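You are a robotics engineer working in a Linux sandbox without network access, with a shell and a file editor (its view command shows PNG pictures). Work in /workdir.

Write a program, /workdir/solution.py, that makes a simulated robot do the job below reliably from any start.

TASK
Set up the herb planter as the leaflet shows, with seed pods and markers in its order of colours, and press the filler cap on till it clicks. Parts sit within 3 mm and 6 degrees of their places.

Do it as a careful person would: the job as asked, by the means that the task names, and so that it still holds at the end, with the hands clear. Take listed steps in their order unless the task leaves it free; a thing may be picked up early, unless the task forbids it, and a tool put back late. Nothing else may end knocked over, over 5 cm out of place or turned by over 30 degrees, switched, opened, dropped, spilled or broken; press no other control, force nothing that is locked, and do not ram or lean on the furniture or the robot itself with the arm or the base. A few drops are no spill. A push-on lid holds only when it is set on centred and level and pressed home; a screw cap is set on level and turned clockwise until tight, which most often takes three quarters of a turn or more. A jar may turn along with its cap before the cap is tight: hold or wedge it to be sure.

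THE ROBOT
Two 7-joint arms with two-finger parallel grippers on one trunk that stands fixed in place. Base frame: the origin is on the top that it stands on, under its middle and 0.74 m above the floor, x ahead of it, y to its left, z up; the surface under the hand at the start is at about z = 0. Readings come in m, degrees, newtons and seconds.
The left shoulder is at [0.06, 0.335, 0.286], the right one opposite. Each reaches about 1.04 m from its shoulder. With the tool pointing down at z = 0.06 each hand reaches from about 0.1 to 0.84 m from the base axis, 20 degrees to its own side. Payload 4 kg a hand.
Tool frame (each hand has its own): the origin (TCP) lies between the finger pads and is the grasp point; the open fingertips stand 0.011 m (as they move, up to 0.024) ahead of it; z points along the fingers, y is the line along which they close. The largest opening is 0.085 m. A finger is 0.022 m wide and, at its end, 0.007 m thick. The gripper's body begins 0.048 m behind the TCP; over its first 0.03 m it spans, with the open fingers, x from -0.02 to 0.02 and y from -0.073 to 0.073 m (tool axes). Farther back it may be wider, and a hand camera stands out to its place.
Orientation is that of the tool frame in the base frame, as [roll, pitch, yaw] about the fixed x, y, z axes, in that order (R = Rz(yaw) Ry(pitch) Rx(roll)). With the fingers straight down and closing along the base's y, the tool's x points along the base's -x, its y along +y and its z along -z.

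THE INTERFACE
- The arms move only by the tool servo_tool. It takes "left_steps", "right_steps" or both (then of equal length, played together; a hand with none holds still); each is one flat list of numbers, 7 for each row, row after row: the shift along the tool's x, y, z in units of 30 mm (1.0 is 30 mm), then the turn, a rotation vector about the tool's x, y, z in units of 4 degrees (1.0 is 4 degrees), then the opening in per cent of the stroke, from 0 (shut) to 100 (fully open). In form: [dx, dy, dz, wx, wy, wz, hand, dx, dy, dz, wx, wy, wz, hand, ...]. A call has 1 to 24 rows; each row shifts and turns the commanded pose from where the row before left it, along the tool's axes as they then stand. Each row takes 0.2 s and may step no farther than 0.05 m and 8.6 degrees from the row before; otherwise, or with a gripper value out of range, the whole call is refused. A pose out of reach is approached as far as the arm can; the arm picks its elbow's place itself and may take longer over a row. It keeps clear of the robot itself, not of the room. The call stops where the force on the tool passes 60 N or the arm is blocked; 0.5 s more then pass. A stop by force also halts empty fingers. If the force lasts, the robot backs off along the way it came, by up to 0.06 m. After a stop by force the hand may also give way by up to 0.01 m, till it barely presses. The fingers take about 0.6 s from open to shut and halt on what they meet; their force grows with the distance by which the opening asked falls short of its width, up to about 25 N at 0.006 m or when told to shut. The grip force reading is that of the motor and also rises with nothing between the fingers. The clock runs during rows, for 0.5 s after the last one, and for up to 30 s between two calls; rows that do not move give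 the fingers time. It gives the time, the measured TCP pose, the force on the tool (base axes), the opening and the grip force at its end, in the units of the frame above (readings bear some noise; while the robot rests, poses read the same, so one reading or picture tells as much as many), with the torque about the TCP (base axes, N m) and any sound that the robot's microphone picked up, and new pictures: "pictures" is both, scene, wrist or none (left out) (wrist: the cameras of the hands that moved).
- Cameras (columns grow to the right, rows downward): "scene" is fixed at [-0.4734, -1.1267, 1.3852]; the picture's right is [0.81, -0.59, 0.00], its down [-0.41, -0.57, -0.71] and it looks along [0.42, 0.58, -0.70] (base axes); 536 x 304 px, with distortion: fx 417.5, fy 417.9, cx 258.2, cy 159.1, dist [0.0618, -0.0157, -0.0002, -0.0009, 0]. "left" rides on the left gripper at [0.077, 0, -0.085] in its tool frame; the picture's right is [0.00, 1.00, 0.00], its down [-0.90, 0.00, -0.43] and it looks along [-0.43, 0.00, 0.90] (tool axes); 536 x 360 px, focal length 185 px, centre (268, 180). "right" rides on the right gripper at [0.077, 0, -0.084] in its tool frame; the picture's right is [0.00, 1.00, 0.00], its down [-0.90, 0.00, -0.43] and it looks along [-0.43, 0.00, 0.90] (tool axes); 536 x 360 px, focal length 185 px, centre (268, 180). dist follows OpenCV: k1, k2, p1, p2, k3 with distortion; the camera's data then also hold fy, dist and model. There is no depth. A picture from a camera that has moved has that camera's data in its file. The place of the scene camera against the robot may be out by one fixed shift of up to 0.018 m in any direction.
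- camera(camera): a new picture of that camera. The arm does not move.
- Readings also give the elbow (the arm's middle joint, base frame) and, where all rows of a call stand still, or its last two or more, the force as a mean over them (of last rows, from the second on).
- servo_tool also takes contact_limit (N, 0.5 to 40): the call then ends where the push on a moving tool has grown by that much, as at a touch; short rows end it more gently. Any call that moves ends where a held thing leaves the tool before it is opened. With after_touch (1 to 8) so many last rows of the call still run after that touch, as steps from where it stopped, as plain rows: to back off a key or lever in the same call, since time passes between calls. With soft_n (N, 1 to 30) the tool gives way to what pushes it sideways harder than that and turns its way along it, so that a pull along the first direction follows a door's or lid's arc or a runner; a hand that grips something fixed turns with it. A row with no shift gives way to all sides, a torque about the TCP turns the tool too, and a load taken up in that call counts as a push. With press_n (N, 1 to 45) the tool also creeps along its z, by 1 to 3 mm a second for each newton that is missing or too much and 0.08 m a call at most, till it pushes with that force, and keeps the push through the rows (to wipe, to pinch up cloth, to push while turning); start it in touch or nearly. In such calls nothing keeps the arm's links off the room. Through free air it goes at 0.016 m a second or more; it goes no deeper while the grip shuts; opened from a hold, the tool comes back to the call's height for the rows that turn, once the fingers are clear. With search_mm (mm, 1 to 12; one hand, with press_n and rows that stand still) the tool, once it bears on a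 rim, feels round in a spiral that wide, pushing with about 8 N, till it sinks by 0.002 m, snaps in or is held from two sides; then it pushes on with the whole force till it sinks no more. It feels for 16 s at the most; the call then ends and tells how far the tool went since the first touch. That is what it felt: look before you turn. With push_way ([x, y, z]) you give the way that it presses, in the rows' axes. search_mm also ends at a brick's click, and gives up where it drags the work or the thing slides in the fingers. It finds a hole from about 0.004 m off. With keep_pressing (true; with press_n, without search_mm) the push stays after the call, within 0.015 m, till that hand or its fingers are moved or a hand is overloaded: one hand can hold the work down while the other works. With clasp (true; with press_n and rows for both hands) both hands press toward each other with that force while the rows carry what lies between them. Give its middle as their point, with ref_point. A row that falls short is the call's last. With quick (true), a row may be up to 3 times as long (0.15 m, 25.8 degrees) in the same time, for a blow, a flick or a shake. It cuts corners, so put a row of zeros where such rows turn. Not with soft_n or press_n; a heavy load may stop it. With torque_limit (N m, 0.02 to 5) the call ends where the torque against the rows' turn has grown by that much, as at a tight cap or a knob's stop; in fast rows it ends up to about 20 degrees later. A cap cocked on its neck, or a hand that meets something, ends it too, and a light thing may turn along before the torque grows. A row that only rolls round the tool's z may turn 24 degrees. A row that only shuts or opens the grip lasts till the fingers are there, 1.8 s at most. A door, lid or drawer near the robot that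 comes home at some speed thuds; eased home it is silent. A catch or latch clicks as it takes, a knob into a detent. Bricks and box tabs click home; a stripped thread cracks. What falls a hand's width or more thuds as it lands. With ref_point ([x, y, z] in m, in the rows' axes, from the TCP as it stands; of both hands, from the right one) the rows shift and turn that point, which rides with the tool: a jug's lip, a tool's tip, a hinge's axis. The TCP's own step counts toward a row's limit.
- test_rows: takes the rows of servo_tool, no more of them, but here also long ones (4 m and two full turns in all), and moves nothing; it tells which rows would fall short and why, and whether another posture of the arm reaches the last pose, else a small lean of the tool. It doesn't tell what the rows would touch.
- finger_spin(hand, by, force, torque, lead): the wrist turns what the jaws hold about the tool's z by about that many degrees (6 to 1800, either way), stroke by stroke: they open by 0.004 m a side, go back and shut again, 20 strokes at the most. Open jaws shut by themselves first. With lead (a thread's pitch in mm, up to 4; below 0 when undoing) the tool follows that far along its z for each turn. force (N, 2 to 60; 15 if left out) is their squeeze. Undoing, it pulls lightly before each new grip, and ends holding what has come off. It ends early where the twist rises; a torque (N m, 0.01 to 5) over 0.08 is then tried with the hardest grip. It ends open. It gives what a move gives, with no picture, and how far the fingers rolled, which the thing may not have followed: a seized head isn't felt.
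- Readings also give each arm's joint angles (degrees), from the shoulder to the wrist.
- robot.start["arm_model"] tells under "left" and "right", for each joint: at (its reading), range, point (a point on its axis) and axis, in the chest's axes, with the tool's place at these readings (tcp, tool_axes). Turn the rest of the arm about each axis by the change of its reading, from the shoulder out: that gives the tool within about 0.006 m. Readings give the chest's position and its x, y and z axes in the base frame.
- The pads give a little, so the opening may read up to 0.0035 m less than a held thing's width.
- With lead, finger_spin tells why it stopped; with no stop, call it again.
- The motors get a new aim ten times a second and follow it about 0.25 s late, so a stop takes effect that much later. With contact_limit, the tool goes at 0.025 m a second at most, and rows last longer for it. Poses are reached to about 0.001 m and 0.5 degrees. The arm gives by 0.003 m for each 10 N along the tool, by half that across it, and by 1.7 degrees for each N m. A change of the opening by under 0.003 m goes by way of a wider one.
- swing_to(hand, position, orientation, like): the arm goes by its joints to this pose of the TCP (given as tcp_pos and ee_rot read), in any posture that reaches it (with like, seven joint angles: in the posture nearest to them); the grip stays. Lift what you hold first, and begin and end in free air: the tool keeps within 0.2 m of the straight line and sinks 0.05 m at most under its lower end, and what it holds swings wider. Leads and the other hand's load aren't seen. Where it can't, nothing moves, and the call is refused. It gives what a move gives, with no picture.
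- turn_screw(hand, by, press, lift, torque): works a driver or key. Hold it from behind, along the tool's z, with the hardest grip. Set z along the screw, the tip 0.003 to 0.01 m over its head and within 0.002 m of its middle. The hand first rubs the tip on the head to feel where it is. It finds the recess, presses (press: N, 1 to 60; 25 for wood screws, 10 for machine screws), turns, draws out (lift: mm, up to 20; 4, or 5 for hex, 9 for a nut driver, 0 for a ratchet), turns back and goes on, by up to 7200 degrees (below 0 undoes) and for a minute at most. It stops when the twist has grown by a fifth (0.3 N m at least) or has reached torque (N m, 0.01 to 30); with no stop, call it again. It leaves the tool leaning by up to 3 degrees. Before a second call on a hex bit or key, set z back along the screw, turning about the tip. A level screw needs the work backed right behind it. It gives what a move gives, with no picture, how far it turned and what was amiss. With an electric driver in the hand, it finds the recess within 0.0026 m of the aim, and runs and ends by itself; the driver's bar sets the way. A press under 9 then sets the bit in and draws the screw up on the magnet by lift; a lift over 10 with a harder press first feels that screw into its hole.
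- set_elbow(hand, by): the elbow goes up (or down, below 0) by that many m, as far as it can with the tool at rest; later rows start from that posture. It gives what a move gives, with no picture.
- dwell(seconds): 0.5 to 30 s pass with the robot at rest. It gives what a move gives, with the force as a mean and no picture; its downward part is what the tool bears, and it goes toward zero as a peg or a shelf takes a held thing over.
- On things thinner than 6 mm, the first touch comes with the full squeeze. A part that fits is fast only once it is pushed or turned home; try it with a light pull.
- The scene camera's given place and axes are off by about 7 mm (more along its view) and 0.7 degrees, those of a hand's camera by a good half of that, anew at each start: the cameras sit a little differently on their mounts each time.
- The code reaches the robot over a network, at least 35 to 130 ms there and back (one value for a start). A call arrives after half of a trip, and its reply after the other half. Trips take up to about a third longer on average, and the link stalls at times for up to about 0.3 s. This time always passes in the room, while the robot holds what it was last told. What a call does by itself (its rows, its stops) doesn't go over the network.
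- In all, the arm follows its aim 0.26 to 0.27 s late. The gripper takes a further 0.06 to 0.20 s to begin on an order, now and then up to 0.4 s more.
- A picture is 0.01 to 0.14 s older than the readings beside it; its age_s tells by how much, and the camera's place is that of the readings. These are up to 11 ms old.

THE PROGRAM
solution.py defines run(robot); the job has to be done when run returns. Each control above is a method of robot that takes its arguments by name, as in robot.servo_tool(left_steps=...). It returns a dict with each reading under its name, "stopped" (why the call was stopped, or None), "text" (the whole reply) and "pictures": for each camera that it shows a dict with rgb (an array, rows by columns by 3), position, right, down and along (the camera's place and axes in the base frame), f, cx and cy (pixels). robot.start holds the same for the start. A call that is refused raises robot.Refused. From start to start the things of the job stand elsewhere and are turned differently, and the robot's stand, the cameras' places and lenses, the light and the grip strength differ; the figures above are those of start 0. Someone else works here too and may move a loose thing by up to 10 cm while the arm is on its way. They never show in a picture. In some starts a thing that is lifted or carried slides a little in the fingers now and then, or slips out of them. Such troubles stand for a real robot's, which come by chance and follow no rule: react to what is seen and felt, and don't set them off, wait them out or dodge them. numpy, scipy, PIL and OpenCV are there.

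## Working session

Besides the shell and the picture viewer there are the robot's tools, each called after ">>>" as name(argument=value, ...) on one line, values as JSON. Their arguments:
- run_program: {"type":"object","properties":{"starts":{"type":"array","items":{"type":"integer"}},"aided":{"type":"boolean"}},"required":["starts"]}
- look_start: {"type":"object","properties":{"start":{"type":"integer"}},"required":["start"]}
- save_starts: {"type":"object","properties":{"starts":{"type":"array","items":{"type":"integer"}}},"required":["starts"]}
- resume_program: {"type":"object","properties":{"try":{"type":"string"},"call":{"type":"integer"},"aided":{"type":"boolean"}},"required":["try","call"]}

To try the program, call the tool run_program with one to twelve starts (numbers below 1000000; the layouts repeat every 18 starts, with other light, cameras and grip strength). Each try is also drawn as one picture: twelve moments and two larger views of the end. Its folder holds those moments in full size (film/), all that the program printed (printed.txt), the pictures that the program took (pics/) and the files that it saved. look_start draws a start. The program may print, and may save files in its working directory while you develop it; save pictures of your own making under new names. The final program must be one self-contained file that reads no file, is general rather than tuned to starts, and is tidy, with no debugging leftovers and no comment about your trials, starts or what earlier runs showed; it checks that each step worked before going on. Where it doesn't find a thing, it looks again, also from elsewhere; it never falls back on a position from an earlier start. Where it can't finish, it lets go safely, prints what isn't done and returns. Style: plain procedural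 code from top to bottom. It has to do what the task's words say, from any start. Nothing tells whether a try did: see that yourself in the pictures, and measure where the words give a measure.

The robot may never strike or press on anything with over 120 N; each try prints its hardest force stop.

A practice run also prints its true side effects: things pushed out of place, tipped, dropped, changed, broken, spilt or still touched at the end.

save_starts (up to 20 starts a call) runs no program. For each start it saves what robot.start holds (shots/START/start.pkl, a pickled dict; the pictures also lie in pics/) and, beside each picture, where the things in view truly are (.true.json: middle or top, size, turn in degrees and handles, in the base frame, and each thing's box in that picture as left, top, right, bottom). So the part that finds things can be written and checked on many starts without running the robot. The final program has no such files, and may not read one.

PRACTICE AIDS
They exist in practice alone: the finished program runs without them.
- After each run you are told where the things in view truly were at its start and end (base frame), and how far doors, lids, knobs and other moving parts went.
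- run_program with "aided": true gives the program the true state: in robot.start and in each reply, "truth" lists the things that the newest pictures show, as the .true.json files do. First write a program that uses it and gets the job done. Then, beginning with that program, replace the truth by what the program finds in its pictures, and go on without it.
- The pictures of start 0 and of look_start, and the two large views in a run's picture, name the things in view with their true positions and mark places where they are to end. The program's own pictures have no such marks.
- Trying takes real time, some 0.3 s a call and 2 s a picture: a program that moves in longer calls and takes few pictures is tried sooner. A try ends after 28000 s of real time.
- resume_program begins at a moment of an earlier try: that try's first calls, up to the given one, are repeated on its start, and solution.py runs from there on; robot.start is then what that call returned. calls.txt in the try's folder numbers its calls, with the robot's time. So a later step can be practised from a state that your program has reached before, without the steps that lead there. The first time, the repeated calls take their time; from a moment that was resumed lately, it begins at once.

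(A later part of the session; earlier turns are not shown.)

>>> run_program(starts=[33,34,31,37,41,44], aided=true)

```text
start 33: the program ran to its end; ended at 3792 s after 1880 calls; force stops 0; side effects: none; picture: runs/018_start33/film.png
truly, at the start (base frame, m): planter deck middle [0.285, 0.139, 0.025], turned -7.0 degrees; pod cup middle [0.128, -0.064, 0.03], turned -131.0 degrees; basil seed pod middle [0.144, -0.581, 0.034], turned -159.0 degrees; sprouting dome middle [0.513, -0.44, 0.02], turned 78.0 degrees; basil marker middle [0.262, 0.239, 0.03], turned -97.0 degrees; pod cup middle [0.442, -0.036, 0.03], turned 69.0 degrees; chive seed pod middle [0.151, -0.188, 0.034], turned -33.0 degrees; sprouting dome middle [0.157, -0.364, 0.026], turned 79.0 degrees; chive marker middle [0.401, 0.222, 0.03], turned -97.0 degrees; pod cup middle [0.256, -0.461, 0.038], turned -38.0 degrees; dill seed pod middle [0.271, -0.53, 0.042], turned -100.0 degrees; sprouting dome middle [0.388, -0.574, 0.024], turned -36.0 degrees; dill marker middle [0.193, 0.248, 0.03], turned -97.0 degrees; pod cup middle [0.209, -0.267, 0.03], turned -98.0 degrees; thyme seed pod middle [0.427, -0.194, 0.034], turned 158.0 degrees; sprouting dome middle [0.426, -0.471, 0.028], turned -166.0 degrees
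truly, at the end (base frame, m): planter deck middle [0.317, -0.121, 0.077], turned -90.0 degrees; pod cup middle [0.32, -0.014, 0.049], turned -19.0 degrees; basil seed pod middle [0.32, -0.014, 0.056], turned -54.0 degrees; sprouting dome middle [0.32, -0.014, 0.088], turned 91.0 degrees; basil marker middle [0.278, -0.013, 0.087], turned -90.0 degrees; pod cup middle [0.323, -0.079, 0.049], turned 166.0 degrees; chive seed pod middle [0.323, -0.079, 0.056], turned -36.0 degrees; sprouting dome middle [0.324, -0.08, 0.09], turned -122.0 degrees; chive marker middle [0.276, -0.078, 0.087], turned -91.0 degrees; pod cup middle [0.32, -0.23, 0.049], turned 64.0 degrees; dill seed pod middle [0.322, -0.164, 0.056], turned -151.0 degrees; sprouting dome middle [0.321, -0.23, 0.088], turned -82.0 degrees; dill marker middle [0.289, -0.064, 0.069], turned 2.0 degrees; pod cup middle [0.321, -0.164, 0.049], turned -146.0 degrees; thyme seed pod middle [0.32, -0.229, 0.056], turned -85.0 degrees; sprouting dome middle [0.321, -0.164, 0.088], turned -2.0 degrees

start 34: the program ran to its end; ended at 1425 s after 799 calls; force stops 0; side effects: none; picture: runs/018_start34/film.png
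truly, at the start (base frame, m): planter deck middle [0.367, 0.075, 0.025], turned 0.0 degrees; pod cup middle [0.231, -0.097, 0.03], turned -95.0 degrees; basil seed pod middle [0.341, -0.39, 0.042], turned 147.0 degrees; sprouting dome middle [0.602, -0.613, 0.02], turned 104.0 degrees; basil marker middle [0.332, 0.171, 0.03], turned -90.0 degrees; pod cup middle [0.163, -0.178, 0.03], turned 12.0 degrees; chive seed pod middle [0.094, -0.461, 0.034], turned -122.0 degrees; sprouting dome middle [0.341, -0.617, 0.025], turned -100.0 degrees; chive marker middle [0.472, 0.171, 0.03], turned -90.0 degrees; pod cup middle [0.264, -0.324, 0.03], turned -81.0 degrees; dill seed pod middle [0.198, -0.294, 0.034], turned 97.0 degrees; sprouting dome middle [0.312, -0.489, 0.028], turned 42.0 degrees; dill marker middle [0.262, 0.171, 0.03], turned -90.0 degrees; pod cup middle [0.487, -0.21, 0.03], turned -97.0 degrees; thyme seed pod middle [0.491, -0.12, 0.034], turned -25.0 degrees; sprouting dome middle [0.596, -0.454, 0.02], turned 117.0 degrees
truly, at the end (base frame, m): planter deck middle [0.367, -0.172, 0.077], turned -90.0 degrees; pod cup middle [0.37, -0.13, 0.049], turned -153.0 degrees; basil seed pod middle [0.371, -0.064, 0.056], turned -109.0 degrees; sprouting dome middle [0.371, -0.064, 0.088], turned 105.0 degrees; basil marker middle [0.327, -0.063, 0.087], turned -89.0 degrees; pod cup middle [0.371, -0.064, 0.049], turned -78.0 degrees; chive seed pod middle [0.37, -0.131, 0.056], turned -137.0 degrees; sprouting dome middle [0.37, -0.13, 0.088], turned 33.0 degrees; chive marker middle [0.326, -0.13, 0.087], turned -90.0 degrees; pod cup middle [0.371, -0.281, 0.049], turned 67.0 degrees; dill seed pod middle [0.371, -0.215, 0.056], turned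 142.0 degrees; sprouting dome middle [0.371, -0.214, 0.088], turned -138.0 degrees; dill marker middle [0.327, -0.214, 0.087], turned -91.0 degrees; pod cup middle [0.37, -0.214, 0.049], turned 37.0 degrees; thyme seed pod middle [0.371, -0.281, 0.056], turned 140.0 degrees; sprouting dome middle [0.371, -0.28, 0.088], turned 13.0 degrees

start 31: the program ran to its end; ended at 2904 s after 1370 calls; force stops 0; side effects: none; picture: runs/018_start31/film.png
truly, at the start (base frame, m): planter deck middle [0.304, 0.241, 0.025], turned 3.0 degrees; basil seed pod middle [0.122, -0.455, 0.034], turned 152.0 degrees; sprouting dome middle [0.544, -0.483, 0.02], turned -12.0 degrees; basil marker middle [0.264, 0.335, 0.03], turned -87.0 degrees; pod cup middle [0.441, -0.212, 0.038], turned -108.0 degrees; chive seed pod middle [0.201, -0.057, 0.034], turned -156.0 degrees; sprouting dome middle [0.225, -0.32, 0.028], turned 93.0 degrees; chive marker middle [0.403, 0.343, 0.03], turned -87.0 degrees; pod cup middle [0.273, -0.221, 0.038], turned -161.0 degrees; dill seed pod middle [0.191, -0.53, 0.034], turned -1.0 degrees; sprouting dome middle [0.226, -0.398, 0.028], turned -75.0 degrees; dill marker middle [0.194, 0.331, 0.03], turned -87.0 degrees; thyme seed pod middle [0.436, -0.405, 0.042], turned -65.0 degrees; sprouting dome middle [0.612, -0.37, 0.02], turned -162.0 degrees; thyme marker middle [0.333, 0.339, 0.03], turned -87.0 degrees; float gauge middle [0.234, 0.503, 0.041], turned 90.0 degrees
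truly, at the end (base frame, m): planter deck middle [0.317, -0.022, 0.077], turned -90.0 degrees; pod cup middle [0.321, -0.063, 0.049], turned -36.0 degrees; basil seed pod middle [0.32, 0.086, 0.056], turned 31.0 degrees; sprouting dome middle [0.32, 0.086, 0.088], turned 61.0 degrees; basil marker middle [0.276, 0.086, 0.087], turned 90.0 degrees; pod cup middle [0.32, 0.086, 0.049], turned -110.0 degrees; chive seed pod middle [0.319, 0.02, 0.056], turned -126.0 degrees; sprouting dome middle [0.32, 0.02, 0.088], turned -90.0 degrees; chive marker middle [0.277, 0.02, 0.087], turned -90.0 degrees; pod cup middle [0.321, -0.131, 0.049], turned -147.0 degrees; dill seed pod middle [0.32, -0.064, 0.056], turned -76.0 degrees; sprouting dome middle [0.32, -0.063, 0.088], turned -60.0 degrees; dill marker middle [0.276, -0.064, 0.087], turned -90.0 degrees; pod cup middle [0.32, 0.019, 0.049], turned 13.0 degrees; thyme seed pod middle [0.322, -0.131, 0.056], turned -32.0 degrees; sprouting dome middle [0.321, -0.129, 0.088], turned 32.0 degrees

start 37: the program ran to its end; ended at 2229 s after 1126 calls; force stops 0; side effects: none; picture: runs/018_start37/film.png
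truly, at the start (base frame, m): planter deck middle [0.367, 0.075, 0.025], turned 0.0 degrees; pod cup middle [0.417, -0.586, 0.038], turned -137.0 degrees; basil seed pod middle [0.217, -0.255, 0.034], turned 46.0 degrees; sprouting dome middle [0.4, -0.458, 0.028], turned -149.0 degrees; basil marker middle [0.332, 0.171, 0.03], turned -90.0 degrees; pod cup middle [0.629, -0.437, 0.03], turned -25.0 degrees; chive seed pod middle [0.222, -0.457, 0.042], turned 1.0 degrees; sprouting dome middle [0.329, -0.624, 0.024], turned -159.0 degrees; chive marker middle [0.472, 0.171, 0.03], turned -90.0 degrees; pod cup middle [0.202, -0.17, 0.03], turned 82.0 degrees; dill seed pod middle [0.575, -0.55, 0.034], turned 164.0 degrees; sprouting dome middle [0.139, -0.52, 0.02], turned 162.0 degrees; dill marker middle [0.262, 0.171, 0.03], turned -90.0 degrees; pod cup middle [0.499, -0.576, 0.038], turned -16.0 degrees; thyme seed pod middle [0.491, -0.277, 0.034], turned 35.0 degrees; sprouting dome middle [0.249, -0.661, 0.02], turned -90.0 degrees
truly, at the end (base frame, m): planter deck middle [0.368, -0.172, 0.077], turned -90.0 degrees; pod cup middle [0.372, -0.064, 0.049], turned -119.0 degrees; basil seed pod middle [0.371, -0.064, 0.056], turned 61.0 degrees; sprouting dome middle [0.372, -0.213, 0.088], turned -60.0 degrees; basil marker middle [0.328, -0.065, 0.087], turned -90.0 degrees; pod cup middle [0.371, -0.214, 0.049], turned 33.0 degrees; chive seed pod middle [0.371, -0.13, 0.056], turned 89.0 degrees; sprouting dome middle [0.371, -0.065, 0.088], turned 49.0 degrees; chive marker middle [0.328, -0.131, 0.087], turned -90.0 degrees; pod cup middle [0.371, -0.28, 0.049], turned 147.0 degrees; dill seed pod middle [0.371, -0.213, 0.056], turned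 -165.0 degrees; sprouting dome middle [0.372, -0.13, 0.088], turned -120.0 degrees; dill marker middle [0.327, -0.215, 0.087], turned -90.0 degrees; pod cup middle [0.372, -0.13, 0.049], turned 134.0 degrees; thyme seed pod middle [0.37, -0.281, 0.056], turned -124.0 degrees; sprouting dome middle [0.371, -0.28, 0.088], turned 90.0 degrees

start 41: the program ran to its end; ended at 9346 s after 4076 calls; force stops 0; side effects: none; picture: runs/018_start41/film.png
truly, at the start (base frame, m): planter deck middle [0.367, 0.075, 0.025], turned 0.0 degrees; pod cup middle [0.173, -0.218, 0.03], turned 110.0 degrees; basil seed pod middle [0.65, -0.457, 0.034], turned 151.0 degrees; sprouting dome middle [0.25, -0.4, 0.028], turned -105.0 degrees; basil marker middle [0.332, 0.171, 0.03], turned -90.0 degrees; pod cup middle [0.108, -0.086, 0.03], turned -140.0 degrees; chive seed pod middle [0.172, -0.401, 0.034], turned -138.0 degrees; sprouting dome middle [0.493, -0.576, 0.028], turned 25.0 degrees; chive marker middle [0.472, 0.171, 0.03], turned -90.0 degrees; pod cup middle [0.444, -0.389, 0.038], turned 47.0 degrees; dill seed pod middle [0.332, -0.545, 0.042], turned -80.0 degrees; sprouting dome middle [0.513, -0.698, 0.02], turned 109.0 degrees; dill marker middle [0.262, 0.171, 0.03], turned -90.0 degrees; pod cup middle [0.403, -0.476, 0.038], turned -37.0 degrees; thyme seed pod middle [0.601, -0.53, 0.034], turned -56.0 degrees; sprouting dome middle [0.25, -0.528, 0.028], turned -89.0 degrees
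truly, at the end (base frame, m): planter deck middle [0.373, -0.176, 0.077], turned -92.0 degrees; pod cup middle [0.375, -0.219, 0.049], turned 44.0 degrees; basil seed pod middle [0.383, -0.076, 0.043], turned -33.0 degrees; sprouting dome middle [0.378, -0.133, 0.088], turned -47.0 degrees; basil marker middle [0.337, -0.066, 0.087], turned -92.0 degrees; pod cup middle [0.379, -0.134, 0.049], turned 70.0 degrees; chive seed pod middle [0.379, -0.134, 0.056], turned -110.0 degrees; sprouting dome middle [0.373, -0.284, 0.088], turned 97.0 degrees; chive marker middle [0.335, -0.132, 0.087], turned -92.0 degrees; pod cup middle [0.373, -0.284, 0.049], turned -118.0 degrees; dill seed pod middle [0.375, -0.218, 0.056], turned 93.0 degrees; sprouting dome middle [0.381, -0.069, 0.085], turned -141.0 degrees; dill marker middle [0.331, -0.216, 0.087], turned -92.0 degrees; pod cup middle [0.498, -0.232, 0.021], turned -100.0 degrees; thyme seed pod middle [0.373, -0.284, 0.056], turned -43.0 degrees; sprouting dome middle [0.375, -0.218, 0.088], turned 88.0 degrees

start 44: the program ran to its end; ended at 2333 s after 1079 calls; force stops 0; side effects: none; picture: runs/018_start44/film.png
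truly, at the start (base frame, m): planter deck middle [0.169, -0.114, 0.021], turned 68.0 degrees; pod cup middle [0.456, -0.684, 0.03], turned 137.0 degrees; basil seed pod middle [0.49, -0.137, 0.034], turned 168.0 degrees; sprouting dome middle [0.334, -0.533, 0.028], turned -156.0 degrees; basil marker middle [0.329, 0.159, 0.03], turned -88.0 degrees; pod cup middle [0.459, -0.519, 0.038], turned -87.0 degrees; chive seed pod middle [0.167, -0.41, 0.034], turned -46.0 degrees; sprouting dome middle [0.479, -0.306, 0.02], turned 39.0 degrees; chive marker middle [0.469, 0.164, 0.03], turned -88.0 degrees; pod cup middle [0.407, -0.395, 0.038], turned 90.0 degrees; dill seed pod middle [0.246, -0.553, 0.042], turned 68.0 degrees; sprouting dome middle [0.653, -0.603, 0.02], turned -110.0 degrees; dill marker middle [0.259, 0.157, 0.03], turned -88.0 degrees; pod cup middle [0.641, -0.506, 0.03], turned 9.0 degrees; thyme seed pod middle [0.091, -0.437, 0.034], turned 28.0 degrees; sprouting dome middle [0.343, -0.462, 0.028], turned 5.0 degrees
truly, at the end (base frame, m): planter deck middle [0.367, -0.171, 0.077], turned -90.0 degrees; pod cup middle [0.371, -0.129, 0.049], turned -118.0 degrees; basil seed pod middle [0.371, -0.063, 0.056], turned -87.0 degrees; sprouting dome middle [0.371, -0.13, 0.088], turned -21.0 degrees; basil marker middle [0.327, -0.064, 0.087], turned 90.0 degrees; pod cup middle [0.371, -0.214, 0.049], turned -50.0 degrees; chive seed pod middle [0.371, -0.129, 0.056], turned -74.0 degrees; sprouting dome middle [0.371, -0.063, 0.088], turned 24.0 degrees; chive marker middle [0.327, -0.13, 0.087], turned -90.0 degrees; pod cup middle [0.371, -0.279, 0.049], turned 60.0 degrees; dill seed pod middle [0.372, -0.213, 0.056], turned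 98.0 degrees; sprouting dome middle [0.372, -0.28, 0.088], turned 131.0 degrees; dill marker middle [0.327, -0.213, 0.087], turned -90.0 degrees; pod cup middle [0.372, -0.063, 0.049], turned 157.0 degrees; thyme seed pod middle [0.37, -0.28, 0.056], turned -110.0 degrees; sprouting dome middle [0.371, -0.213, 0.088], turned -159.0 degrees
```

```bash
cd /workdir; for s in 33 34 31; do echo == $s; ./an.sh 018_start$s 150; done
```

```text
== 33
PICK cap left lean 0 total 2.8 [0.503 0.2167 -0. ] tilt 0 goal -108 t 259.2
  [38]DOUBT gauge [0.4137 0.2629 0.008 ] 0.72
PICK gauge left lean 0 total 3.3 [0.4133 0.2634 0.008 ] tilt 0 goal -108 t 322.1
  [45]INJECTED DROP FAILED gauge 0.0 [0.413 0.2628 0.2131]
  [45] . l 341.7 n 1 p [0.413 0.263 0.213] F [-0.7, -0.9, -0.4] w 0.0215 {'heard': 'thud'}
  [45]PUT FAILED, lost
PICK cup left lean 0 total 3.0 [0.1278 -0.0636 -0. ] tilt 0 goal -108 t 549.1
  [70]INJECTED DROP FAILED cup 0.0 [0.127 -0.0649 0.2017]
  [70] . l 581.1 n 1 p [0.127 -0.065 0.201] F [0.1, 0.7, -0.5] w 0.0481 {'heard': 'thud'}
  [70]PUT FAILED, lost
PICK cup left lean 0 total 2.9 [0.2091 -0.2668 -0. ] tilt 0 goal 42 t 725.6
  [85]DOUBT dome [0.1618 -0.3637 0.0078] 0.56
PICK yellow pod right lean 10 total 2.8 [0.2711 -0.5301 0.008 ] tilt 0 goal 42 t 1013.7
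  [113]INJECTED DROP FAILED yellow pod 0.85 [0.3448 -0.2204 0.212 ]
  [113] . r 1041.6 n 1 p [0.345 -0.22 0.212] F [0.5, 0.5, 0.0] w 0.0433 {'heard': 'thud'}
  [113]PUT FAILED, lost
PICK yellow pod left lean 80 total 3.0 [0.4902 -0.1908 0.0121] tilt 83 goal None t 1127.8
PICK yellow marker right lean 10 total 2.9 [0.1925 0.2474 0.008 ] tilt 0 goal 42 t 1423.6
  [147]INJECTED DROP FAILED yellow marker 0.85 [0.3026 -0.1064 0.1892]
  [147]PUT FAILED, lost
  [209]NO PLAN marker None
  [209]NUDGE yellow marker [0.2952 -0.0851 0.0794] tilt 90 ('left', [0.295, -0.085, 0.122], 25, [0.0, 0.05, 0.0])
  [211]NO PLAN marker None
  [211]NUDGE yellow marker [0.2951 -0.0824 0.0787] tilt 90 ('left', [0.295, -0.082, 0.121], 25, [0.0, 0.05, 0.0])
  [213]NO PLAN marker None
  [213]NUDGE yellow marker [0.2948 -0.0803 0.0786] tilt 90 ('right', [0.295, -0.08, 0.118], 0, [-0.043, 0.025, 0.0])
  [215]NO PLAN marker None
  [215]NUDGE yellow marker [0.2932 -0.0789 0.0783] tilt 90 ('right', [0.293, -0.079, 0.12], 25, [0.0, 0.05, 0.0])
  [217]STEP FAILED marker
PICK dome right lean 0 total 3.3 [0.5131 -0.4403 0. ] tilt 0 goal -108 t 2313.2
  [219]DOUBT dome [0.3883 -0.571 0.0062] 0.57
PICK dome right lean 50 total 1.8 [0.1617 -0.3635 0.0075] tilt 12 goal -42 t 2483.5
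  [236]INJECTED DROP FAILED dome 0.3 [0.2028 -0.2762 0.1778]
  [236] . r 2504.2 n 1 p [0.203 -0.276 0.178] F [0.2, 0.0, 0.4] w 0.0541 {'heard': 'thud'}
  [236]PUT FAILED, lost
PICK dome left lean 0 total 2.9 [0.2337 -0.2701 -0. ] tilt 0 goal -42 t 2538.9
  [245] lower [0 2] [2. -0. 19.6]
  [247] lower [0 -2] [-0.5 0.2 21.5]
  [247]PUT FAILED, held
  [248] hold dome match 0.36 188 shift [-0.5 -0.2 0.8] [0.1 -0.6 0. ] slid 0.36 free 0.38 [0.5 -0.2 -0.3] 0.1
PICK dome left lean 0 total 2.6 [0.2333 -0.2704 -0. ] tilt 0 goal -42 t 2793.7
  [254] lower [0 2] [3. -0.3 19.4]
  [256] lower [0 -2] [-1.8 0.3 21.5]
  [256]PUT FAILED, held
  [257] hold dome match 0.37 187 shift [-0.3 -0.1 0.3] [0. -1. -0.] slid 0.37 free 0.37 [0.5 -0. -0.6] 0.3
PICK dome left lean 0 total 2.6 [0.2337 -0.2699 0. ] tilt 0 goal -42 t 3043.3
  [263] lower [0 2] [1.2 0.8 20.4]
  [265] lower [0 -2] [-1.2 -0.9 22. ]
  [273]NOT SEATED dome
PICK dome right lean 10 total 2.6 [0.3214 -0.0804 0.0693] tilt 5 goal -42 t 3331.6
  [276]DOUBT yellow marker [0.2943 -0.1011 0.078 ] 0.70
  [278]GONE yellow marker [0.2943 -0.1011 0.078 ]
PICK dome right lean 0 total 2.7 [0.3216 -0.0806 0.0696] tilt 5 goal -42 t 3366.3
  [284] lower [0 2] [0.6 -0.5 3.6]
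  [292]NO PLAN marker None
  [294]NO PLAN marker None
  [294]NUDGE yellow marker [0.2891 -0.0644 0.0688] tilt 90 None
  [296]NO PLAN marker None
  [296]NUDGE yellow marker [0.2889 -0.0647 0.0673] tilt 91 ('left', [0.289, -0.102, 0.092], 0, [0.0, 0.05, 0.0])
  [298]NO PLAN marker None
  [298]NUDGE yellow marker [0.2891 -0.0636 0.0692] tilt 90 None
  [300]NO PLAN marker None
  [300]NUDGE yellow marker [0.289 -0.0638 0.0691] tilt 90 None
  [302]NO PLAN marker None
  [302]NUDGE yellow marker [0.289 -0.0638 0.0689] tilt 90 None
  [304]NO PLAN marker None
  [304]NUDGE yellow marker [0.2888 -0.0638 0.0689] tilt 90 None
  [306]NO PLAN marker None
  [306]NUDGE yellow marker [0.2889 -0.0638 0.0695] tilt 90 None
  [308]STEP FAILED marker
  [308]Not done: 1 x marker
  [308]END t 3791.8 calls 1809 pics 308
== 34
PICK cup right lean 20 total 2.8 [0.2643 -0.3242 0. ] tilt 0 goal 108 t 513.8
  [59]INJECTED DROP FAILED cup 0.0 [0.267 -0.325 0.2014]
  [59] . r 538.8 n 1 p [0.267 -0.325 0.201] F [0.0, -0.8, -0.5] w 0.0494 {'heard': 'thud'}
  [59]PUT FAILED, lost
PICK yellow marker right lean 0 total 3.4 [0.2618 0.1711 0.008 ] tilt 0 goal 42 t 960.8
  [100]DOUBT yellow marker [0.2618 0.1711 0.008 ] 0.72
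PICK red marker right lean 0 total 3.1 [0.4015 0.1712 0.008 ] tilt 0 goal 108 t 1019.2
  [107]DOUBT red marker [0.4013 0.1709 0.008 ] 0.43
PICK dome right lean 10 total 3.0 [0.3122 -0.4892 0.008 ] tilt 0 goal 42 t 1299.8
  [147]The planter is set up.
  [147]END t 1425.4 calls 757 pics 147
== 31
PICK cap left lean 0 total 2.8 [0.5258 0.3166 0. ] tilt 0 goal -108 t 289.0
  [38]PUT FAILED, lost
PICK cap left lean 90 total 3.3 [0.5352 0.3074 0.0135] tilt 90 goal None t 337.8
PICK cap left lean -45 total 1.3 [0.4889 0.4757 0.0135] tilt 90 goal -108 t 401.6
  [48]INJECTED DROP FAILED cap 0.0 [0.5004 0.446 0.1524]
  [48] . l 433.0 n 1 p [0.5 0.446 0.152] F [-0.5, 0.8, -0.6] w 0.0349 {'heard': 'thud'}
  [48]PUT FAILED, lost
PICK cap left lean 90 total 2.8 [0.4585 0.5749 0.0067] tilt 49 goal None t 664.7
PICK gauge left lean 10 total 3.1 [0.2334 0.5025 -0. ] tilt 0 goal -108 t 795.2
  [85]INJECTED DROP FAILED gauge 0.0 [0.2362 0.5037 0.2126]
  [85] . l 822.9 n 1 p [0.236 0.504 0.212] F [-0.2, 0.7, 0.7] w 0.0216 {'heard': 'thud'}
  [85]PUT FAILED, lost
PICK gauge left lean -40 total 1.8 [0.2298 0.5049 0.007 ] tilt 85 goal -108 t 1003.1
  [114] . l 1037.1 n 12 p [0.306 0.474 0.063] F [-0.5, 0.4, 0.0] w 0.0002 stopped in row 8 (left hand): the held thing left the tool; the commanded po
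  [114]PUT FAILED, lost
PICK cup left lean 0 total 3.0 [0.1594 -0.1453 -0. ] tilt 0 goal -42 t 1128.7
  [127]INJECTED DROP FAILED cup 0.0 [0.1582 -0.1427 0.2028]
  [127] . l 1160.6 n 1 p [0.158 -0.143 0.203] F [-1.4, 0.1, -0.3] w 0.0488 {'heard': 'thud'}
  [127]PUT FAILED, lost
PICK cup left lean 0 total 3.0 [0.2731 -0.2205 0.008 ] tilt 0 goal -42 t 1267.6
  [138]DOUBT cup [0.1639 -0.1391 0.0641] 0.63
  [140]GONE cup [0.1639 -0.1391 0.0641]
PICK yellow pod right lean 10 total 2.6 [0.1912 -0.53 -0. ] tilt 0 goal 42 t 1592.8
  [174]INJECTED DROP FAILED yellow pod 0.0 [0.1928 -0.5302 0.2118]
  [174] . r 1617.8 n 1 p [0.193 -0.53 0.211] F [-0.2, 0.6, -0.3] w 0.042 {'heard': 'thud'}
  [174]PUT FAILED, lost
PICK yellow pod right lean -40 total 1.9 [0.1783 -0.5336 0.0121] tilt 83 goal 42 t 1873.6
  [206]INJECTED DROP FAILED yellow pod 0.0 [0.1021 -0.5623 0.1588]
  [206] . r 1906.6 n 1 p [0.102 -0.562 0.159] F [0.1, -0.5, -0.4] w 0.0419 {'heard': 'thud'}
  [206]PUT FAILED, lost
PICK green marker right lean -10 total 3.0 [0.2634 0.3348 0.008 ] tilt 0 goal -108 t 2247.5
  [246]PUT FAILED, lost
PICK green marker right lean 90 total 2.2 [0.2627 0.2925 0.0099] tilt 90 goal None t 2399.0
PICK dome right lean 0 total 3.3 [0.5445 -0.4832 0. ] tilt 0 goal -108 t 2553.9
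  [272] . r 2579.7 n 1 p [0.478 -0.216 0.173] F [-1.1, 2.1, 0.1] w 0.0001 {'swing': [-5, 1, 0, -2, 0, 1, 2]} stopped (right hand): the held thing left
  [272]PUT FAILED, lost
PICK dome right lean 30 total 2.8 [0.2263 -0.398 0.008 ] tilt 0 goal 42 t 2777.4
  [304]The planter is set up.
  [304]END t 2903.6 calls 1311 pics 304
```

```bash
cd /workdir && for s in 37 44; do echo == $s; ./an.sh 018_start$s 130; done; ls -la --time-style=full-iso runs/018_start*/printed.txt; ./an.sh 018_start41 130 | wc -l;  ./an.sh 018_start41 130 | head -90
```

```text
== 37
PICK gauge left lean 10 total 3.2 [0.3232 0.3488 0. ] tilt 0 goal -108 t 313.6
  [41]INJECTED DROP FAILED gauge 0.0 [0.3249 0.3481 0.2141]
  [41] . l 337.3 n 1 p [0.325 0.347 0.214] F [-0.7, -0.2, 0.2] w 0.0223 {'heard': 'thud'}
  [41]PUT FAILED, lost
PICK cup left lean -10 total 2.9 [0.2022 -0.1697 -0. ] tilt 0 goal 42 t 593.7
  [72]INJECTED DROP FAILED cup 0.0 [0.2013 -0.1698 0.2035]
  [72] . l 619.6 n 1 p [0.201 -0.17 0.203] F [0.7, -0.5, -0.1] w 0.0484 {'heard': 'thud'}
  [72]PUT FAILED, lost
PICK cup left lean 80 total 3.0 [0.2278 -0.1453 0.0139] tilt 78 goal None t 705.9
PICK cup right lean -40 total 2.2 [0.1707 -0.1363 0.0138] tilt 78 goal None t 777.0
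  [87]INJECTED DROP FAILED cup 0.85 [0.0694 0.1082 0.206 ]
  [87] . r 826.2 n 1 p [0.069 0.108 0.206] F [0.1, 0.0, 0.3] w 0.0474 {'heard': 'thud'}
  [87]PUT FAILED, lost
PICK cup right lean 135 total 1.5 [0.1556 0.0356 0.0594] tilt 180 goal None t 868.3
PICK cup left lean -30 total 2.0 [0.113 0.1505 0.0138] tilt 78 goal 108 t 953.4
  [97] . l 995.9 n 1 p [0.11 -0.072 0.352] F [0.6, 0.2, -0.3] w 0.0001 {'swing': [-1, 0, -1, 0, 0, 0, 0]} {'heard': 'thud'}
  [97] . l 996.6 n 1 p [0.11 -0.072 0.352] F [-0.1, 0.2, 0.3] w 0.0001 {'swing': [41, -25, -2, 46, 31, 2, -6]} stopped (left hand)
  [97]PUT FAILED, lost
PICK red pod right lean 0 total 2.8 [0.4912 -0.2774 -0. ] tilt 0 goal 108 t 1239.3
  [123]INJECTED DROP FAILED red pod 0.85 [0.3899 -0.2787 0.2126]
  [123]PUT FAILED, lost
PICK red pod right lean 80 total 2.4 [0.5398 -0.2412 0.0121] tilt 83 goal None t 1333.4
PICK red pod right lean -40 total 2.0 [0.1718 -0.1409 0.0121] tilt 83 goal None t 1389.6
  [137]INJECTED DROP FAILED red pod 0.0 [0.1542 -0.0615 0.159 ]
  [137] . r 1430.8 n 1 p [0.154 -0.061 0.159] F [0.1, 0.2, -0.5] w 0.0422 {'heard': 'thud'}
  [137]PUT FAILED, lost
PICK red pod right lean -40 total 1.7 [0.1663 -0.1171 0.0122] tilt 83 goal None t 1477.2
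PICK yellow marker right lean 0 total 3.4 [0.2616 0.1713 0.008 ] tilt 0 goal 42 t 1647.9
  [157]DOUBT yellow marker [0.2614 0.1703 0.008 ] 0.57
PICK dome right lean 20 total 2.9 [0.1386 -0.5197 0. ] tilt 0 goal -42 t 1920.4
  [188] . r 1943.6 n 1 p [0.262 -0.491 0.179] F [-0.1, 1.3, 0.6] w 0.0 {'swing': [-21, -4, 0, 6, -1, -2, -3]} stopped (right hand)
  [188]PUT FAILED, lost
PICK dome right lean 135 total 2.2 [0.0565 -0.4646 0.039 ] tilt 180 goal None t 1968.4
  [196] hold dome match 0.58 140 shift [3.3 0. -4.3] [0. -3. -0.] slid 0.37 free 0.58 [3.3 0. -4.3] 3.0
PICK dome left lean -50 total 2.0 [0.4287 0.093 0.032 ] tilt 90 goal -42 t 2043.3
  [197]DOUBT dome [0.4287 0.093 0.032 ] 0.52
  [199]GONE dome [0.4287 0.093 0.032 ]
PICK dome left lean -45 total 1.8 [0.4061 0.0908 0.032 ] tilt 90 goal -42 t 2083.9
  [205]swing refused left [0.3769 -0.125 0.173 ] [32.3971 46.3845 0. 79.4926 -46.0803 73.2487 124.3702] it found no way there; not
  [206] hold dome match 0.58 238 shift [-3.3 -0. 3.9] [0.1 3.3 0.1] slid 0.37 free 0.58 [-3.3 -0. 3.9] 3.3
  [218]The planter is set up.
  [218]END t 2229.4 calls 1063 pics 218
== 44
PICK cup right lean 0 total 2.9 [0.4592 -0.519 0.008 ] tilt 0 goal 42 t 486.9
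  [56]DOUBT cup [0.4596 -0.5191 0.008 ] 0.89
  [58]GONE cup [0.4596 -0.5191 0.008 ]
PICK purple pod right lean 40 total 2.3 [0.1669 -0.4101 0. ] tilt 0 goal -42 t 755.1
  [87]INJECTED DROP FAILED purple pod 0.3 [0.2362 -0.4143 0.2135]
  [87] . r 777.6 n 1 p [0.236 -0.414 0.214] F [0.0, 1.1, -0.5] w 0.042 {'heard': 'thud'}
  [87]PUT FAILED, lost
PICK red pod right lean 40 total 2.3 [0.0909 -0.437 -0. ] tilt 0 goal 108 t 869.4
  [104]INJECTED DROP FAILED red pod 0.85 [0.3421 -0.3566 0.2131]
  [104] . r 903.2 n 1 p [0.342 -0.357 0.213] F [-0.3, -0.3, -0.8] w 0.0418 {'heard': 'thud'}
  [104]PUT FAILED, lost
PICK red pod right lean -80 total 2.2 [0.3509 -0.3632 0.0201] tilt 83 goal None t 936.2
PICK red pod right lean -40 total 2.3 [0.3129 -0.6917 0.0121] tilt 83 goal None t 1007.5
  [114]INJECTED DROP FAILED red pod 0.6 [0.2774 -0.688 0.1978]
  [114] . r 1049.1 n 1 p [0.278 -0.688 0.198] F [0.1, 0.3, -0.1] w 0.0429 {'heard': 'thud'}
  [114]PUT FAILED, lost
PICK purple pod right lean -70 total 1.6 [0.2393 -0.4227 0.0202] tilt 83 goal None t 1128.8
PICK green marker right lean 0 total 3.4 [0.3287 0.1596 0.008 ] tilt 0 goal -108 t 1326.6
  [139]INJECTED DROP FAILED green marker 0.3 [0.3418 0.0926 0.1867]
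  [139] . r 1352.5 n 1 p [0.342 0.093 0.186] F [-0.1, -0.2, 0.0] w 0.012 {'heard': 'thud'}
  [139]PUT FAILED, lost
PICK yellow marker right lean 0 total 3.4 [0.258 0.1576 0.008 ] tilt 0 goal 42 t 1378.2
  [145]DOUBT yellow marker [0.258 0.1576 0.008 ] 0.70
PICK green marker left lean 0 total 3.2 [0.3424 0.093 0.008 ] tilt 0 goal -108 t 1418.5
  [149]INJECTED DROP FAILED green marker 0.0 [0.3415 0.092 0.183 ]
  [149] . l 1439.0 n 1 p [0.342 0.092 0.183] F [0.0, -0.4, -0.3] w 0.0119 {'heard': 'thud'}
  [149]PUT FAILED, lost
PICK green marker right lean 90 total 2.2 [0.342 0.0924 0.0108] tilt 90 goal None t 1556.4
PICK green marker right lean 40 total 1.3 [0.3215 0.1862 0.0099] tilt 90 goal -108 t 1626.2
  [166]DOUBT green marker [0.3215 0.1862 0.0099] 0.84
  [168]GONE green marker [0.3215 0.1862 0.0099]
  [172]NO PLAN marker None
  [174]NO PLAN marker None
  [174]NUDGE green marker [0.3365 0.1778 0.0171] tilt 90 ('right', [0.336, 0.178, 0.052], 0, [0.025, -0.043, 0.0])
  [177]GONE green marker [0.3215 0.1927 0.0171]
  [179]NO PLAN marker None
  [179]NUDGE green marker [0.3423 0.1701 0.016 ] tilt 90 ('right', [0.342, 0.17, 0.05], 0, [0.025, -0.043, 0.0])
  [182]NO PLAN marker None
  [182]NUDGE green marker [0.3442 0.1695 0.012 ] tilt 90 ('right', [0.344, 0.169, 0.042], 0, [0.025, -0.043, 0.0])
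PICK green marker right lean 90 total 2.2 [0.3247 0.1804 0.0108] tilt 90 goal None t 1937.1
PICK dome right lean 10 total 3.0 [0.3342 -0.5329 0.008 ] tilt 0 goal -42 t 2205.4
  [222]The planter is set up.
  [222]END t 2332.8 calls 1017 pics 222
-rw-r--r-- 1 agent agent 209769 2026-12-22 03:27:13.712183351 +0000 runs/018_start31/printed.txt
-rw-r--r-- 1 agent agent 282774 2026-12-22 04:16:03.348301695 +0000 runs/018_start33/printed.txt
-rw-r--r-- 1 agent agent 117861 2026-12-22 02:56:32.104108959 +0000 runs/018_start34/printed.txt
-rw-r--r-- 1 agent agent 170494 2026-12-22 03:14:14.832151888 +0000 runs/018_start37/printed.txt
-rw-r--r-- 1 agent agent 678743 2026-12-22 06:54:09.164684878 +0000 runs/018_start41/printed.txt
-rw-r--r-- 1 agent agent 163613 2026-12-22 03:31:48.312194444 +0000 runs/018_start44/printed.txt
161
PICK cap left lean 10 total 2.6 [0.1342 -0.001 0. ] tilt 0 goal -108 t 264.2
  [37]DOUBT gauge [0.1001 0.0774 0. ] 0.70
PICK cap right lean 10 total 2.6 [0.1341 -0.0007 0. ] tilt 0 goal -108 t 282.6
  [41]INJECTED DROP FAILED cap 0.6 [0.3314 -0.1118 0.164 ]
  [41]PUT FAILED, lost
PICK cap left lean 90 total 2.9 [0.3497 0.0414 0.0215] tilt 90 goal None t 436.1
  [60]INJECTED DROP FAILED cap 0.3 [0.4098 0.1242 0.1604]
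  [60] . l 479.6 n 1 p [0.41 0.124 0.16 ] F [0.2, 0.7, 1.0] w 0.0361 {'heard': 'thud'}
  [60]PUT FAILED, lost
PICK cap right lean 0 total 2.8 [0.3583 0.1577 0.008 ] tilt 0 goal -108 t 505.9
  [67]DOUBT red marker [0.4018 0.1709 0.008 ] 0.88
  [69]GONE red marker [0.4018 0.1709 0.008 ]
PICK gauge right lean 0 total 3.3 [0.0999 0.0779 0. ] tilt 0 goal -108 t 619.3
  [78]INJECTED DROP FAILED gauge 0.85 [0.3726 -0.0547 0.2113]
  [78] . r 640.7 n 1 p [0.372 -0.054 0.211] F [-0.3, -0.2, -0.9] w 0.0225 {'heard': 'thud'}
  [78]PUT FAILED, lost
  [189]STEP FAILED gauge
PICK cup left lean 0 total 3.0 [0.1078 -0.0858 -0. ] tilt 0 goal -108 t 1623.7
  [192] lower [0 3] [3.7 -0. 42.5]
  [193] hold cup match 0.77 65 shift [-6.9 -0.1 0.2] [0.1 -6.7 0. ] slid 0.59 free 0.77 [-6.9 -0.1 0.2] 6.7
  [194] hold cup match 0.83 73 shift [-6.1 0.1 -1.6] [-0.1 -7.4 -0. ] slid 0.66 free 0.83 [-6.1 0.1 -1.6] 14.0
  [194]PUT FAILED, held
  [195] hold cup match 0.59 67 shift [13. -0. -0.3] [0. 14. -0.] slid 0.59 free 0.59 [13. -0. -0.3] 0.0
  [197]GONE cup [0.1079 -0.086 0. ]
PICK cup right lean 0 total 3.0 [0.4443 -0.389 0.008 ] tilt 0 goal -108 t 1822.3
  [204] lower [0 3] [2.7 1.4 43.5]
  [206]PUT FAILED, held
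PICK cup right lean 0 total 3.0 [0.4462 -0.389 0.008 ] tilt 0 goal -108 t 2005.7
  [211]DOUBT cup [0.446 -0.3888 0.008 ] 0.85
  [213]GONE cup [0.446 -0.3888 0.008 ]
PICK cup left lean 0 total 3.0 [0.1161 -0.084 -0. ] tilt 0 goal -108 t 2054.9
  [221] lower [0 3] [4.3 0.8 43.2]
  [223] hold cup match 0.78 64 shift [-3.7 -0. -0.9] [-0. -4. 0.] slid 0.66 free 0.78 [-3.7 -0. -0.9] 2.0
  [223]PUT FAILED, held
PICK cup right lean 0 total 3.0 [0.4032 -0.476 0.008 ] tilt 0 goal -108 t 2304.2
  [233] lower [0 3] [3. 0.1 43.8]
  [234] hold cup match 0.83 68 shift [-5.3 -0. -0.5] [0.1 -5.4 0. ] slid 0.62 free 0.83 [-5.3 -0. -0.5] 5.4
  [235] hold cup match 0.82 70 shift [-7. 0.1 -1.3] [-0.1 -8.2 -0. ] slid 0.58 free 0.82 [-7. 0.1 -1.3] 13.6
  [235]PUT FAILED, held
  [236] hold cup match 0.82 68 shift [12.3 -0.1 1.5] [-0.1 13.6 -0. ] slid 0.82 free 0.82 [12.3 -0.1 1.5] 0.0
PICK cup right lean 0 total 3.0 [0.4038 -0.4762 0.008 ] tilt 0 goal -108 t 2449.1
  [240]INJECTED DROP FAILED cup 0.6 [0.4422 -0.2277 0.2023]
  [240]PUT FAILED, lost
PICK cup left lean 0 total 2.8 [0.1729 -0.2178 -0. ] tilt 0 goal 42 t 2952.0
  [322]no route left [-0.0303 -0.182 0.18 ]
  [357]STEP FAILED cup
PICK green pod right lean 0 total 3.4 [0.6507 -0.457 -0. ] tilt 0 goal -108 t 3562.7
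  [363]NOT SEATED green pod
  [365]GONE green pod [0.3726 -0.0656 0.0213]
PICK green pod right lean 0 total 3.2 [0.3638 -0.0564 0.0222] tilt 9 goal -108 t 3679.4
  [371]INJECTED DROP FAILED green pod 0.85 [0.3724 -0.0663 0.2112]
  [371]PUT FAILED, lost
PICK green pod right lean 0 total 3.3 [0.3637 -0.0567 0.0213] tilt 7 goal -108 t 3768.9
  [382]NOT SEATED green pod
  [384]GONE green pod [0.3724 -0.0654 0.0212]
PICK green pod right lean 0 total 3.2 [0.3638 -0.0563 0.0225] tilt 9 goal -108 t 3879.9
  [394]NOT SEATED green pod
  [396]GONE green pod [0.3728 -0.0654 0.0214]
PICK green pod right lean 0 total 3.3 [0.3627 -0.0583 0.0227] tilt 8 goal -108 t 3990.9
  [406]NOT SEATED green pod
  [408]GONE green pod [0.3735 -0.0655 0.0215]
PICK green pod right lean 0 total 3.3 [0.3664 -0.0576 0.0242] tilt 7 goal -108 t 4089.8
  [417]NOT SEATED green pod
  [419]GONE green pod [0.3734 -0.0659 0.0214]
PICK green pod right lean 0 total 3.3 [0.3655 -0.0578 0.0214] tilt 7 goal -108 t 4200.9
  [429]NOT SEATED green pod
  [431]GONE green pod [0.3736 -0.0655 0.0215]
PICK green pod right lean 0 total 3.2 [0.365 -0.056 0.022] tilt 9 goal -108 t 4303.2
  [440]NOT SEATED green pod
PICK green pod right lean 0 total 3.3 [0.3662 -0.0573 0.0218] tilt 7 goal -108 t 4382.3
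  [448]NOT SEATED green pod
  [450]GONE green pod [0.3737 -0.066 0.0215]
PICK green pod right lean 0 total 3.3 [0.3678 -0.0554 0.0228] tilt 8 goal -108 t 4474.2
  [460]NOT SEATED green pod
  [462]GONE green pod [0.3741 -0.0662 0.0215]
PICK green pod left lean 0 total 3.3 [0.3682 -0.0574 0.0222] tilt 7 goal -108 t 4586.8
  [469] lower [0 3] [2.8 -0.6 14.2]
  [472]NOT SEATED green pod
PICK green pod right lean 0 total 3.3 [0.3724 -0.0589 0.0218] tilt 7 goal -108 t 4686.4
  [480]NOT SEATED green pod
  [482]GONE green pod [0.3747 -0.0667 0.0214]
PICK green pod right lean 0 total 3.3 [0.375 -0.0569 0.022 ] tilt 8 goal -108 t 4749.5
  [492]NOT SEATED green pod
PICK green pod right lean 0 total 3.3 [0.3738 -0.0603 0.0221] tilt 5 goal -108 t 4830.3
  [500]NOT SEATED green pod
PICK green pod right lean 0 total 3.4 [0.375 -0.0625 0.0244] tilt 2 goal -108 t 4891.8
  [508]NOT SEATED green pod
PICK green pod right lean 0 total 3.3 [0.3727 -0.063 0.0208] tilt 5 goal -108 t 4948.8
  [516]NOT SEATED green pod
PICK green pod right lean 0 total 3.3 [0.3718 -0.0612 0.022 ] tilt 7 goal -108 t 4996.1
```

```bash
cd /workdir && cat > st3.py <<'E'
import re,glob,sys
for f in sorted(glob.glob('runs/01[4-9]_start*/printed.txt')+glob.glob('runs/02*_start*/printed.txt')):
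    L=[re.sub(r' +',' ',l).replace('[ ','[') for l in open(f)]
    if '018_start41' in f: continue
    for i,l in enumerate(L):
        if l.startswith('PUT FAILED, lost'):
            j=max(k for k in range(i) if L[k].startswith('PICK') and 'FAILED' not in L[k])
            seg=L[j:i]
            if any('INJECTED' in s for s in seg):continue
            calls=[re.match(r' \. (.) (\S+) n (\d+) p \[(.*?)\].* w (\S+)(.*)',s) for s in seg];calls=[c for c in calls if c]
            # the grip call: first with width falling after minimum height
            zs=[float(c[4].split()[2]) for c in calls];ws=[float(c[5]) for c in calls]
            e=next((k for k,x in enumerate(ws) if x<0.0025),None)
            if e is None:print(f[5:16],L[j][:30],'??');continue
            g=max(k for k in range(e) if ws[k]>ws[e-1]+0.006)+1 if any(ws[k]>ws[e-1]+0.006 for k in range(e)) else 0
            c=calls[e]
            print(f[5:16],' '.join(L[j].split()[1:3]),'grip',calls[g][4],'| calls',e-g,'dt %.1f'%(float(c[2])-float(calls[g][2])),'| prev',calls[e-1][4],'at',c[4],'swing' if 'swing' in c[6] else '','left' if 'left the' in c[6] else '','thud' if 'thud' in c[6] else '')
E
python st3.py
```

```text
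017_start21 deck right grip 0.212 0.069 0.045 | calls 1 dt 2.6 | prev 0.212 0.069 0.045 at 0.211 0.069 0.176  left 
017_start21 cap left grip 0.683 0.104 0.035 | calls 3 dt 6.7 | prev 0.606 0.123 0.164 at 0.426 -0.128 0.163 swing left thud
017_start24 purple marker grip 0.46 0.166 0.062 | calls 1 dt 2.4 | prev 0.46 0.166 0.062 at 0.461 0.166 0.166  left 
017_start24 dome right grip 0.422 -0.662 0.042 | calls 2 dt 4.9 | prev 0.421 -0.662 0.172 at 0.512 -0.416 0.172 swing left thud
017_start25 purple marker grip 0.453 0.187 0.061 | calls 1 dt 2.6 | prev 0.453 0.187 0.061 at 0.452 0.188 0.185  left 
017_start25 red marker grip 0.381 0.181 0.061 | calls 2 dt 4.5 | prev 0.381 0.182 0.184 at 0.441 -0.052 0.202 swing left thud
017_start29 green marker grip 0.332 0.171 0.062 | calls 1 dt 2.2 | prev 0.332 0.171 0.062 at 0.329 0.169 0.182   
017_start31 cup left grip 0.088 -0.221 0.076 | calls 2 dt 8.6 | prev 0.085 -0.224 0.204 at 0.187 -0.063 0.24  swing left thud
017_start31 cup left grip 0.506 0.425 0.037 | calls 1 dt 2.3 | prev 0.506 0.425 0.037 at 0.507 0.426 0.09   left 
017_start31 green marker grip 0.264 0.332 0.063 | calls 2 dt 4.8 | prev 0.265 0.332 0.185 at 0.288 0.178 0.192 swing left thud
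017_start31 green marker grip 0.296 0.258 0.034 | calls 2 dt 4.8 | prev 0.296 0.256 0.154 at 0.402 0.142 0.156 swing left 
017_start32 cup right grip 0.148 0.022 0.074 | calls 2 dt 6.6 | prev 0.146 0.021 0.203 at 0.172 0.024 0.203 swing left thud
017_start32 cup right grip 0.278 -0.448 0.075 | calls 1 dt 2.8 | prev 0.278 -0.448 0.075 at 0.277 -0.448 0.207   
017_start32 purple marker grip 0.469 0.404 0.061 | calls 2 dt 4.9 | prev 0.468 0.405 0.182 at 0.415 0.17 0.182 swing left 
018_start31 cap left grip 0.527 0.317 0.033 | calls 1 dt 2.2 | prev 0.527 0.317 0.033 at 0.527 0.317 0.163   
018_start31 gauge left grip 0.306 0.474 0.026 | calls 1 dt 2.0 | prev 0.306 0.474 0.026 at 0.306 0.474 0.063  left 
018_start31 green marker grip 0.263 0.333 0.063 | calls 1 dt 2.2 | prev 0.263 0.333 0.063 at 0.265 0.333 0.185   
018_start31 dome right grip 0.543 -0.482 0.043 | calls 2 dt 4.8 | prev 0.544 -0.486 0.173 at 0.478 -0.216 0.173 swing left thud
018_start37 cup left grip 0.041 0.156 0.034 | calls 3 dt 10.8 | prev 0.135 0.141 0.359 at 0.11 -0.072 0.352 swing  thud
018_start37 dome right grip 0.139 -0.523 0.045 | calls 2 dt 4.7 | prev 0.139 -0.522 0.176 at 0.262 -0.491 0.179 swing left thud
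```

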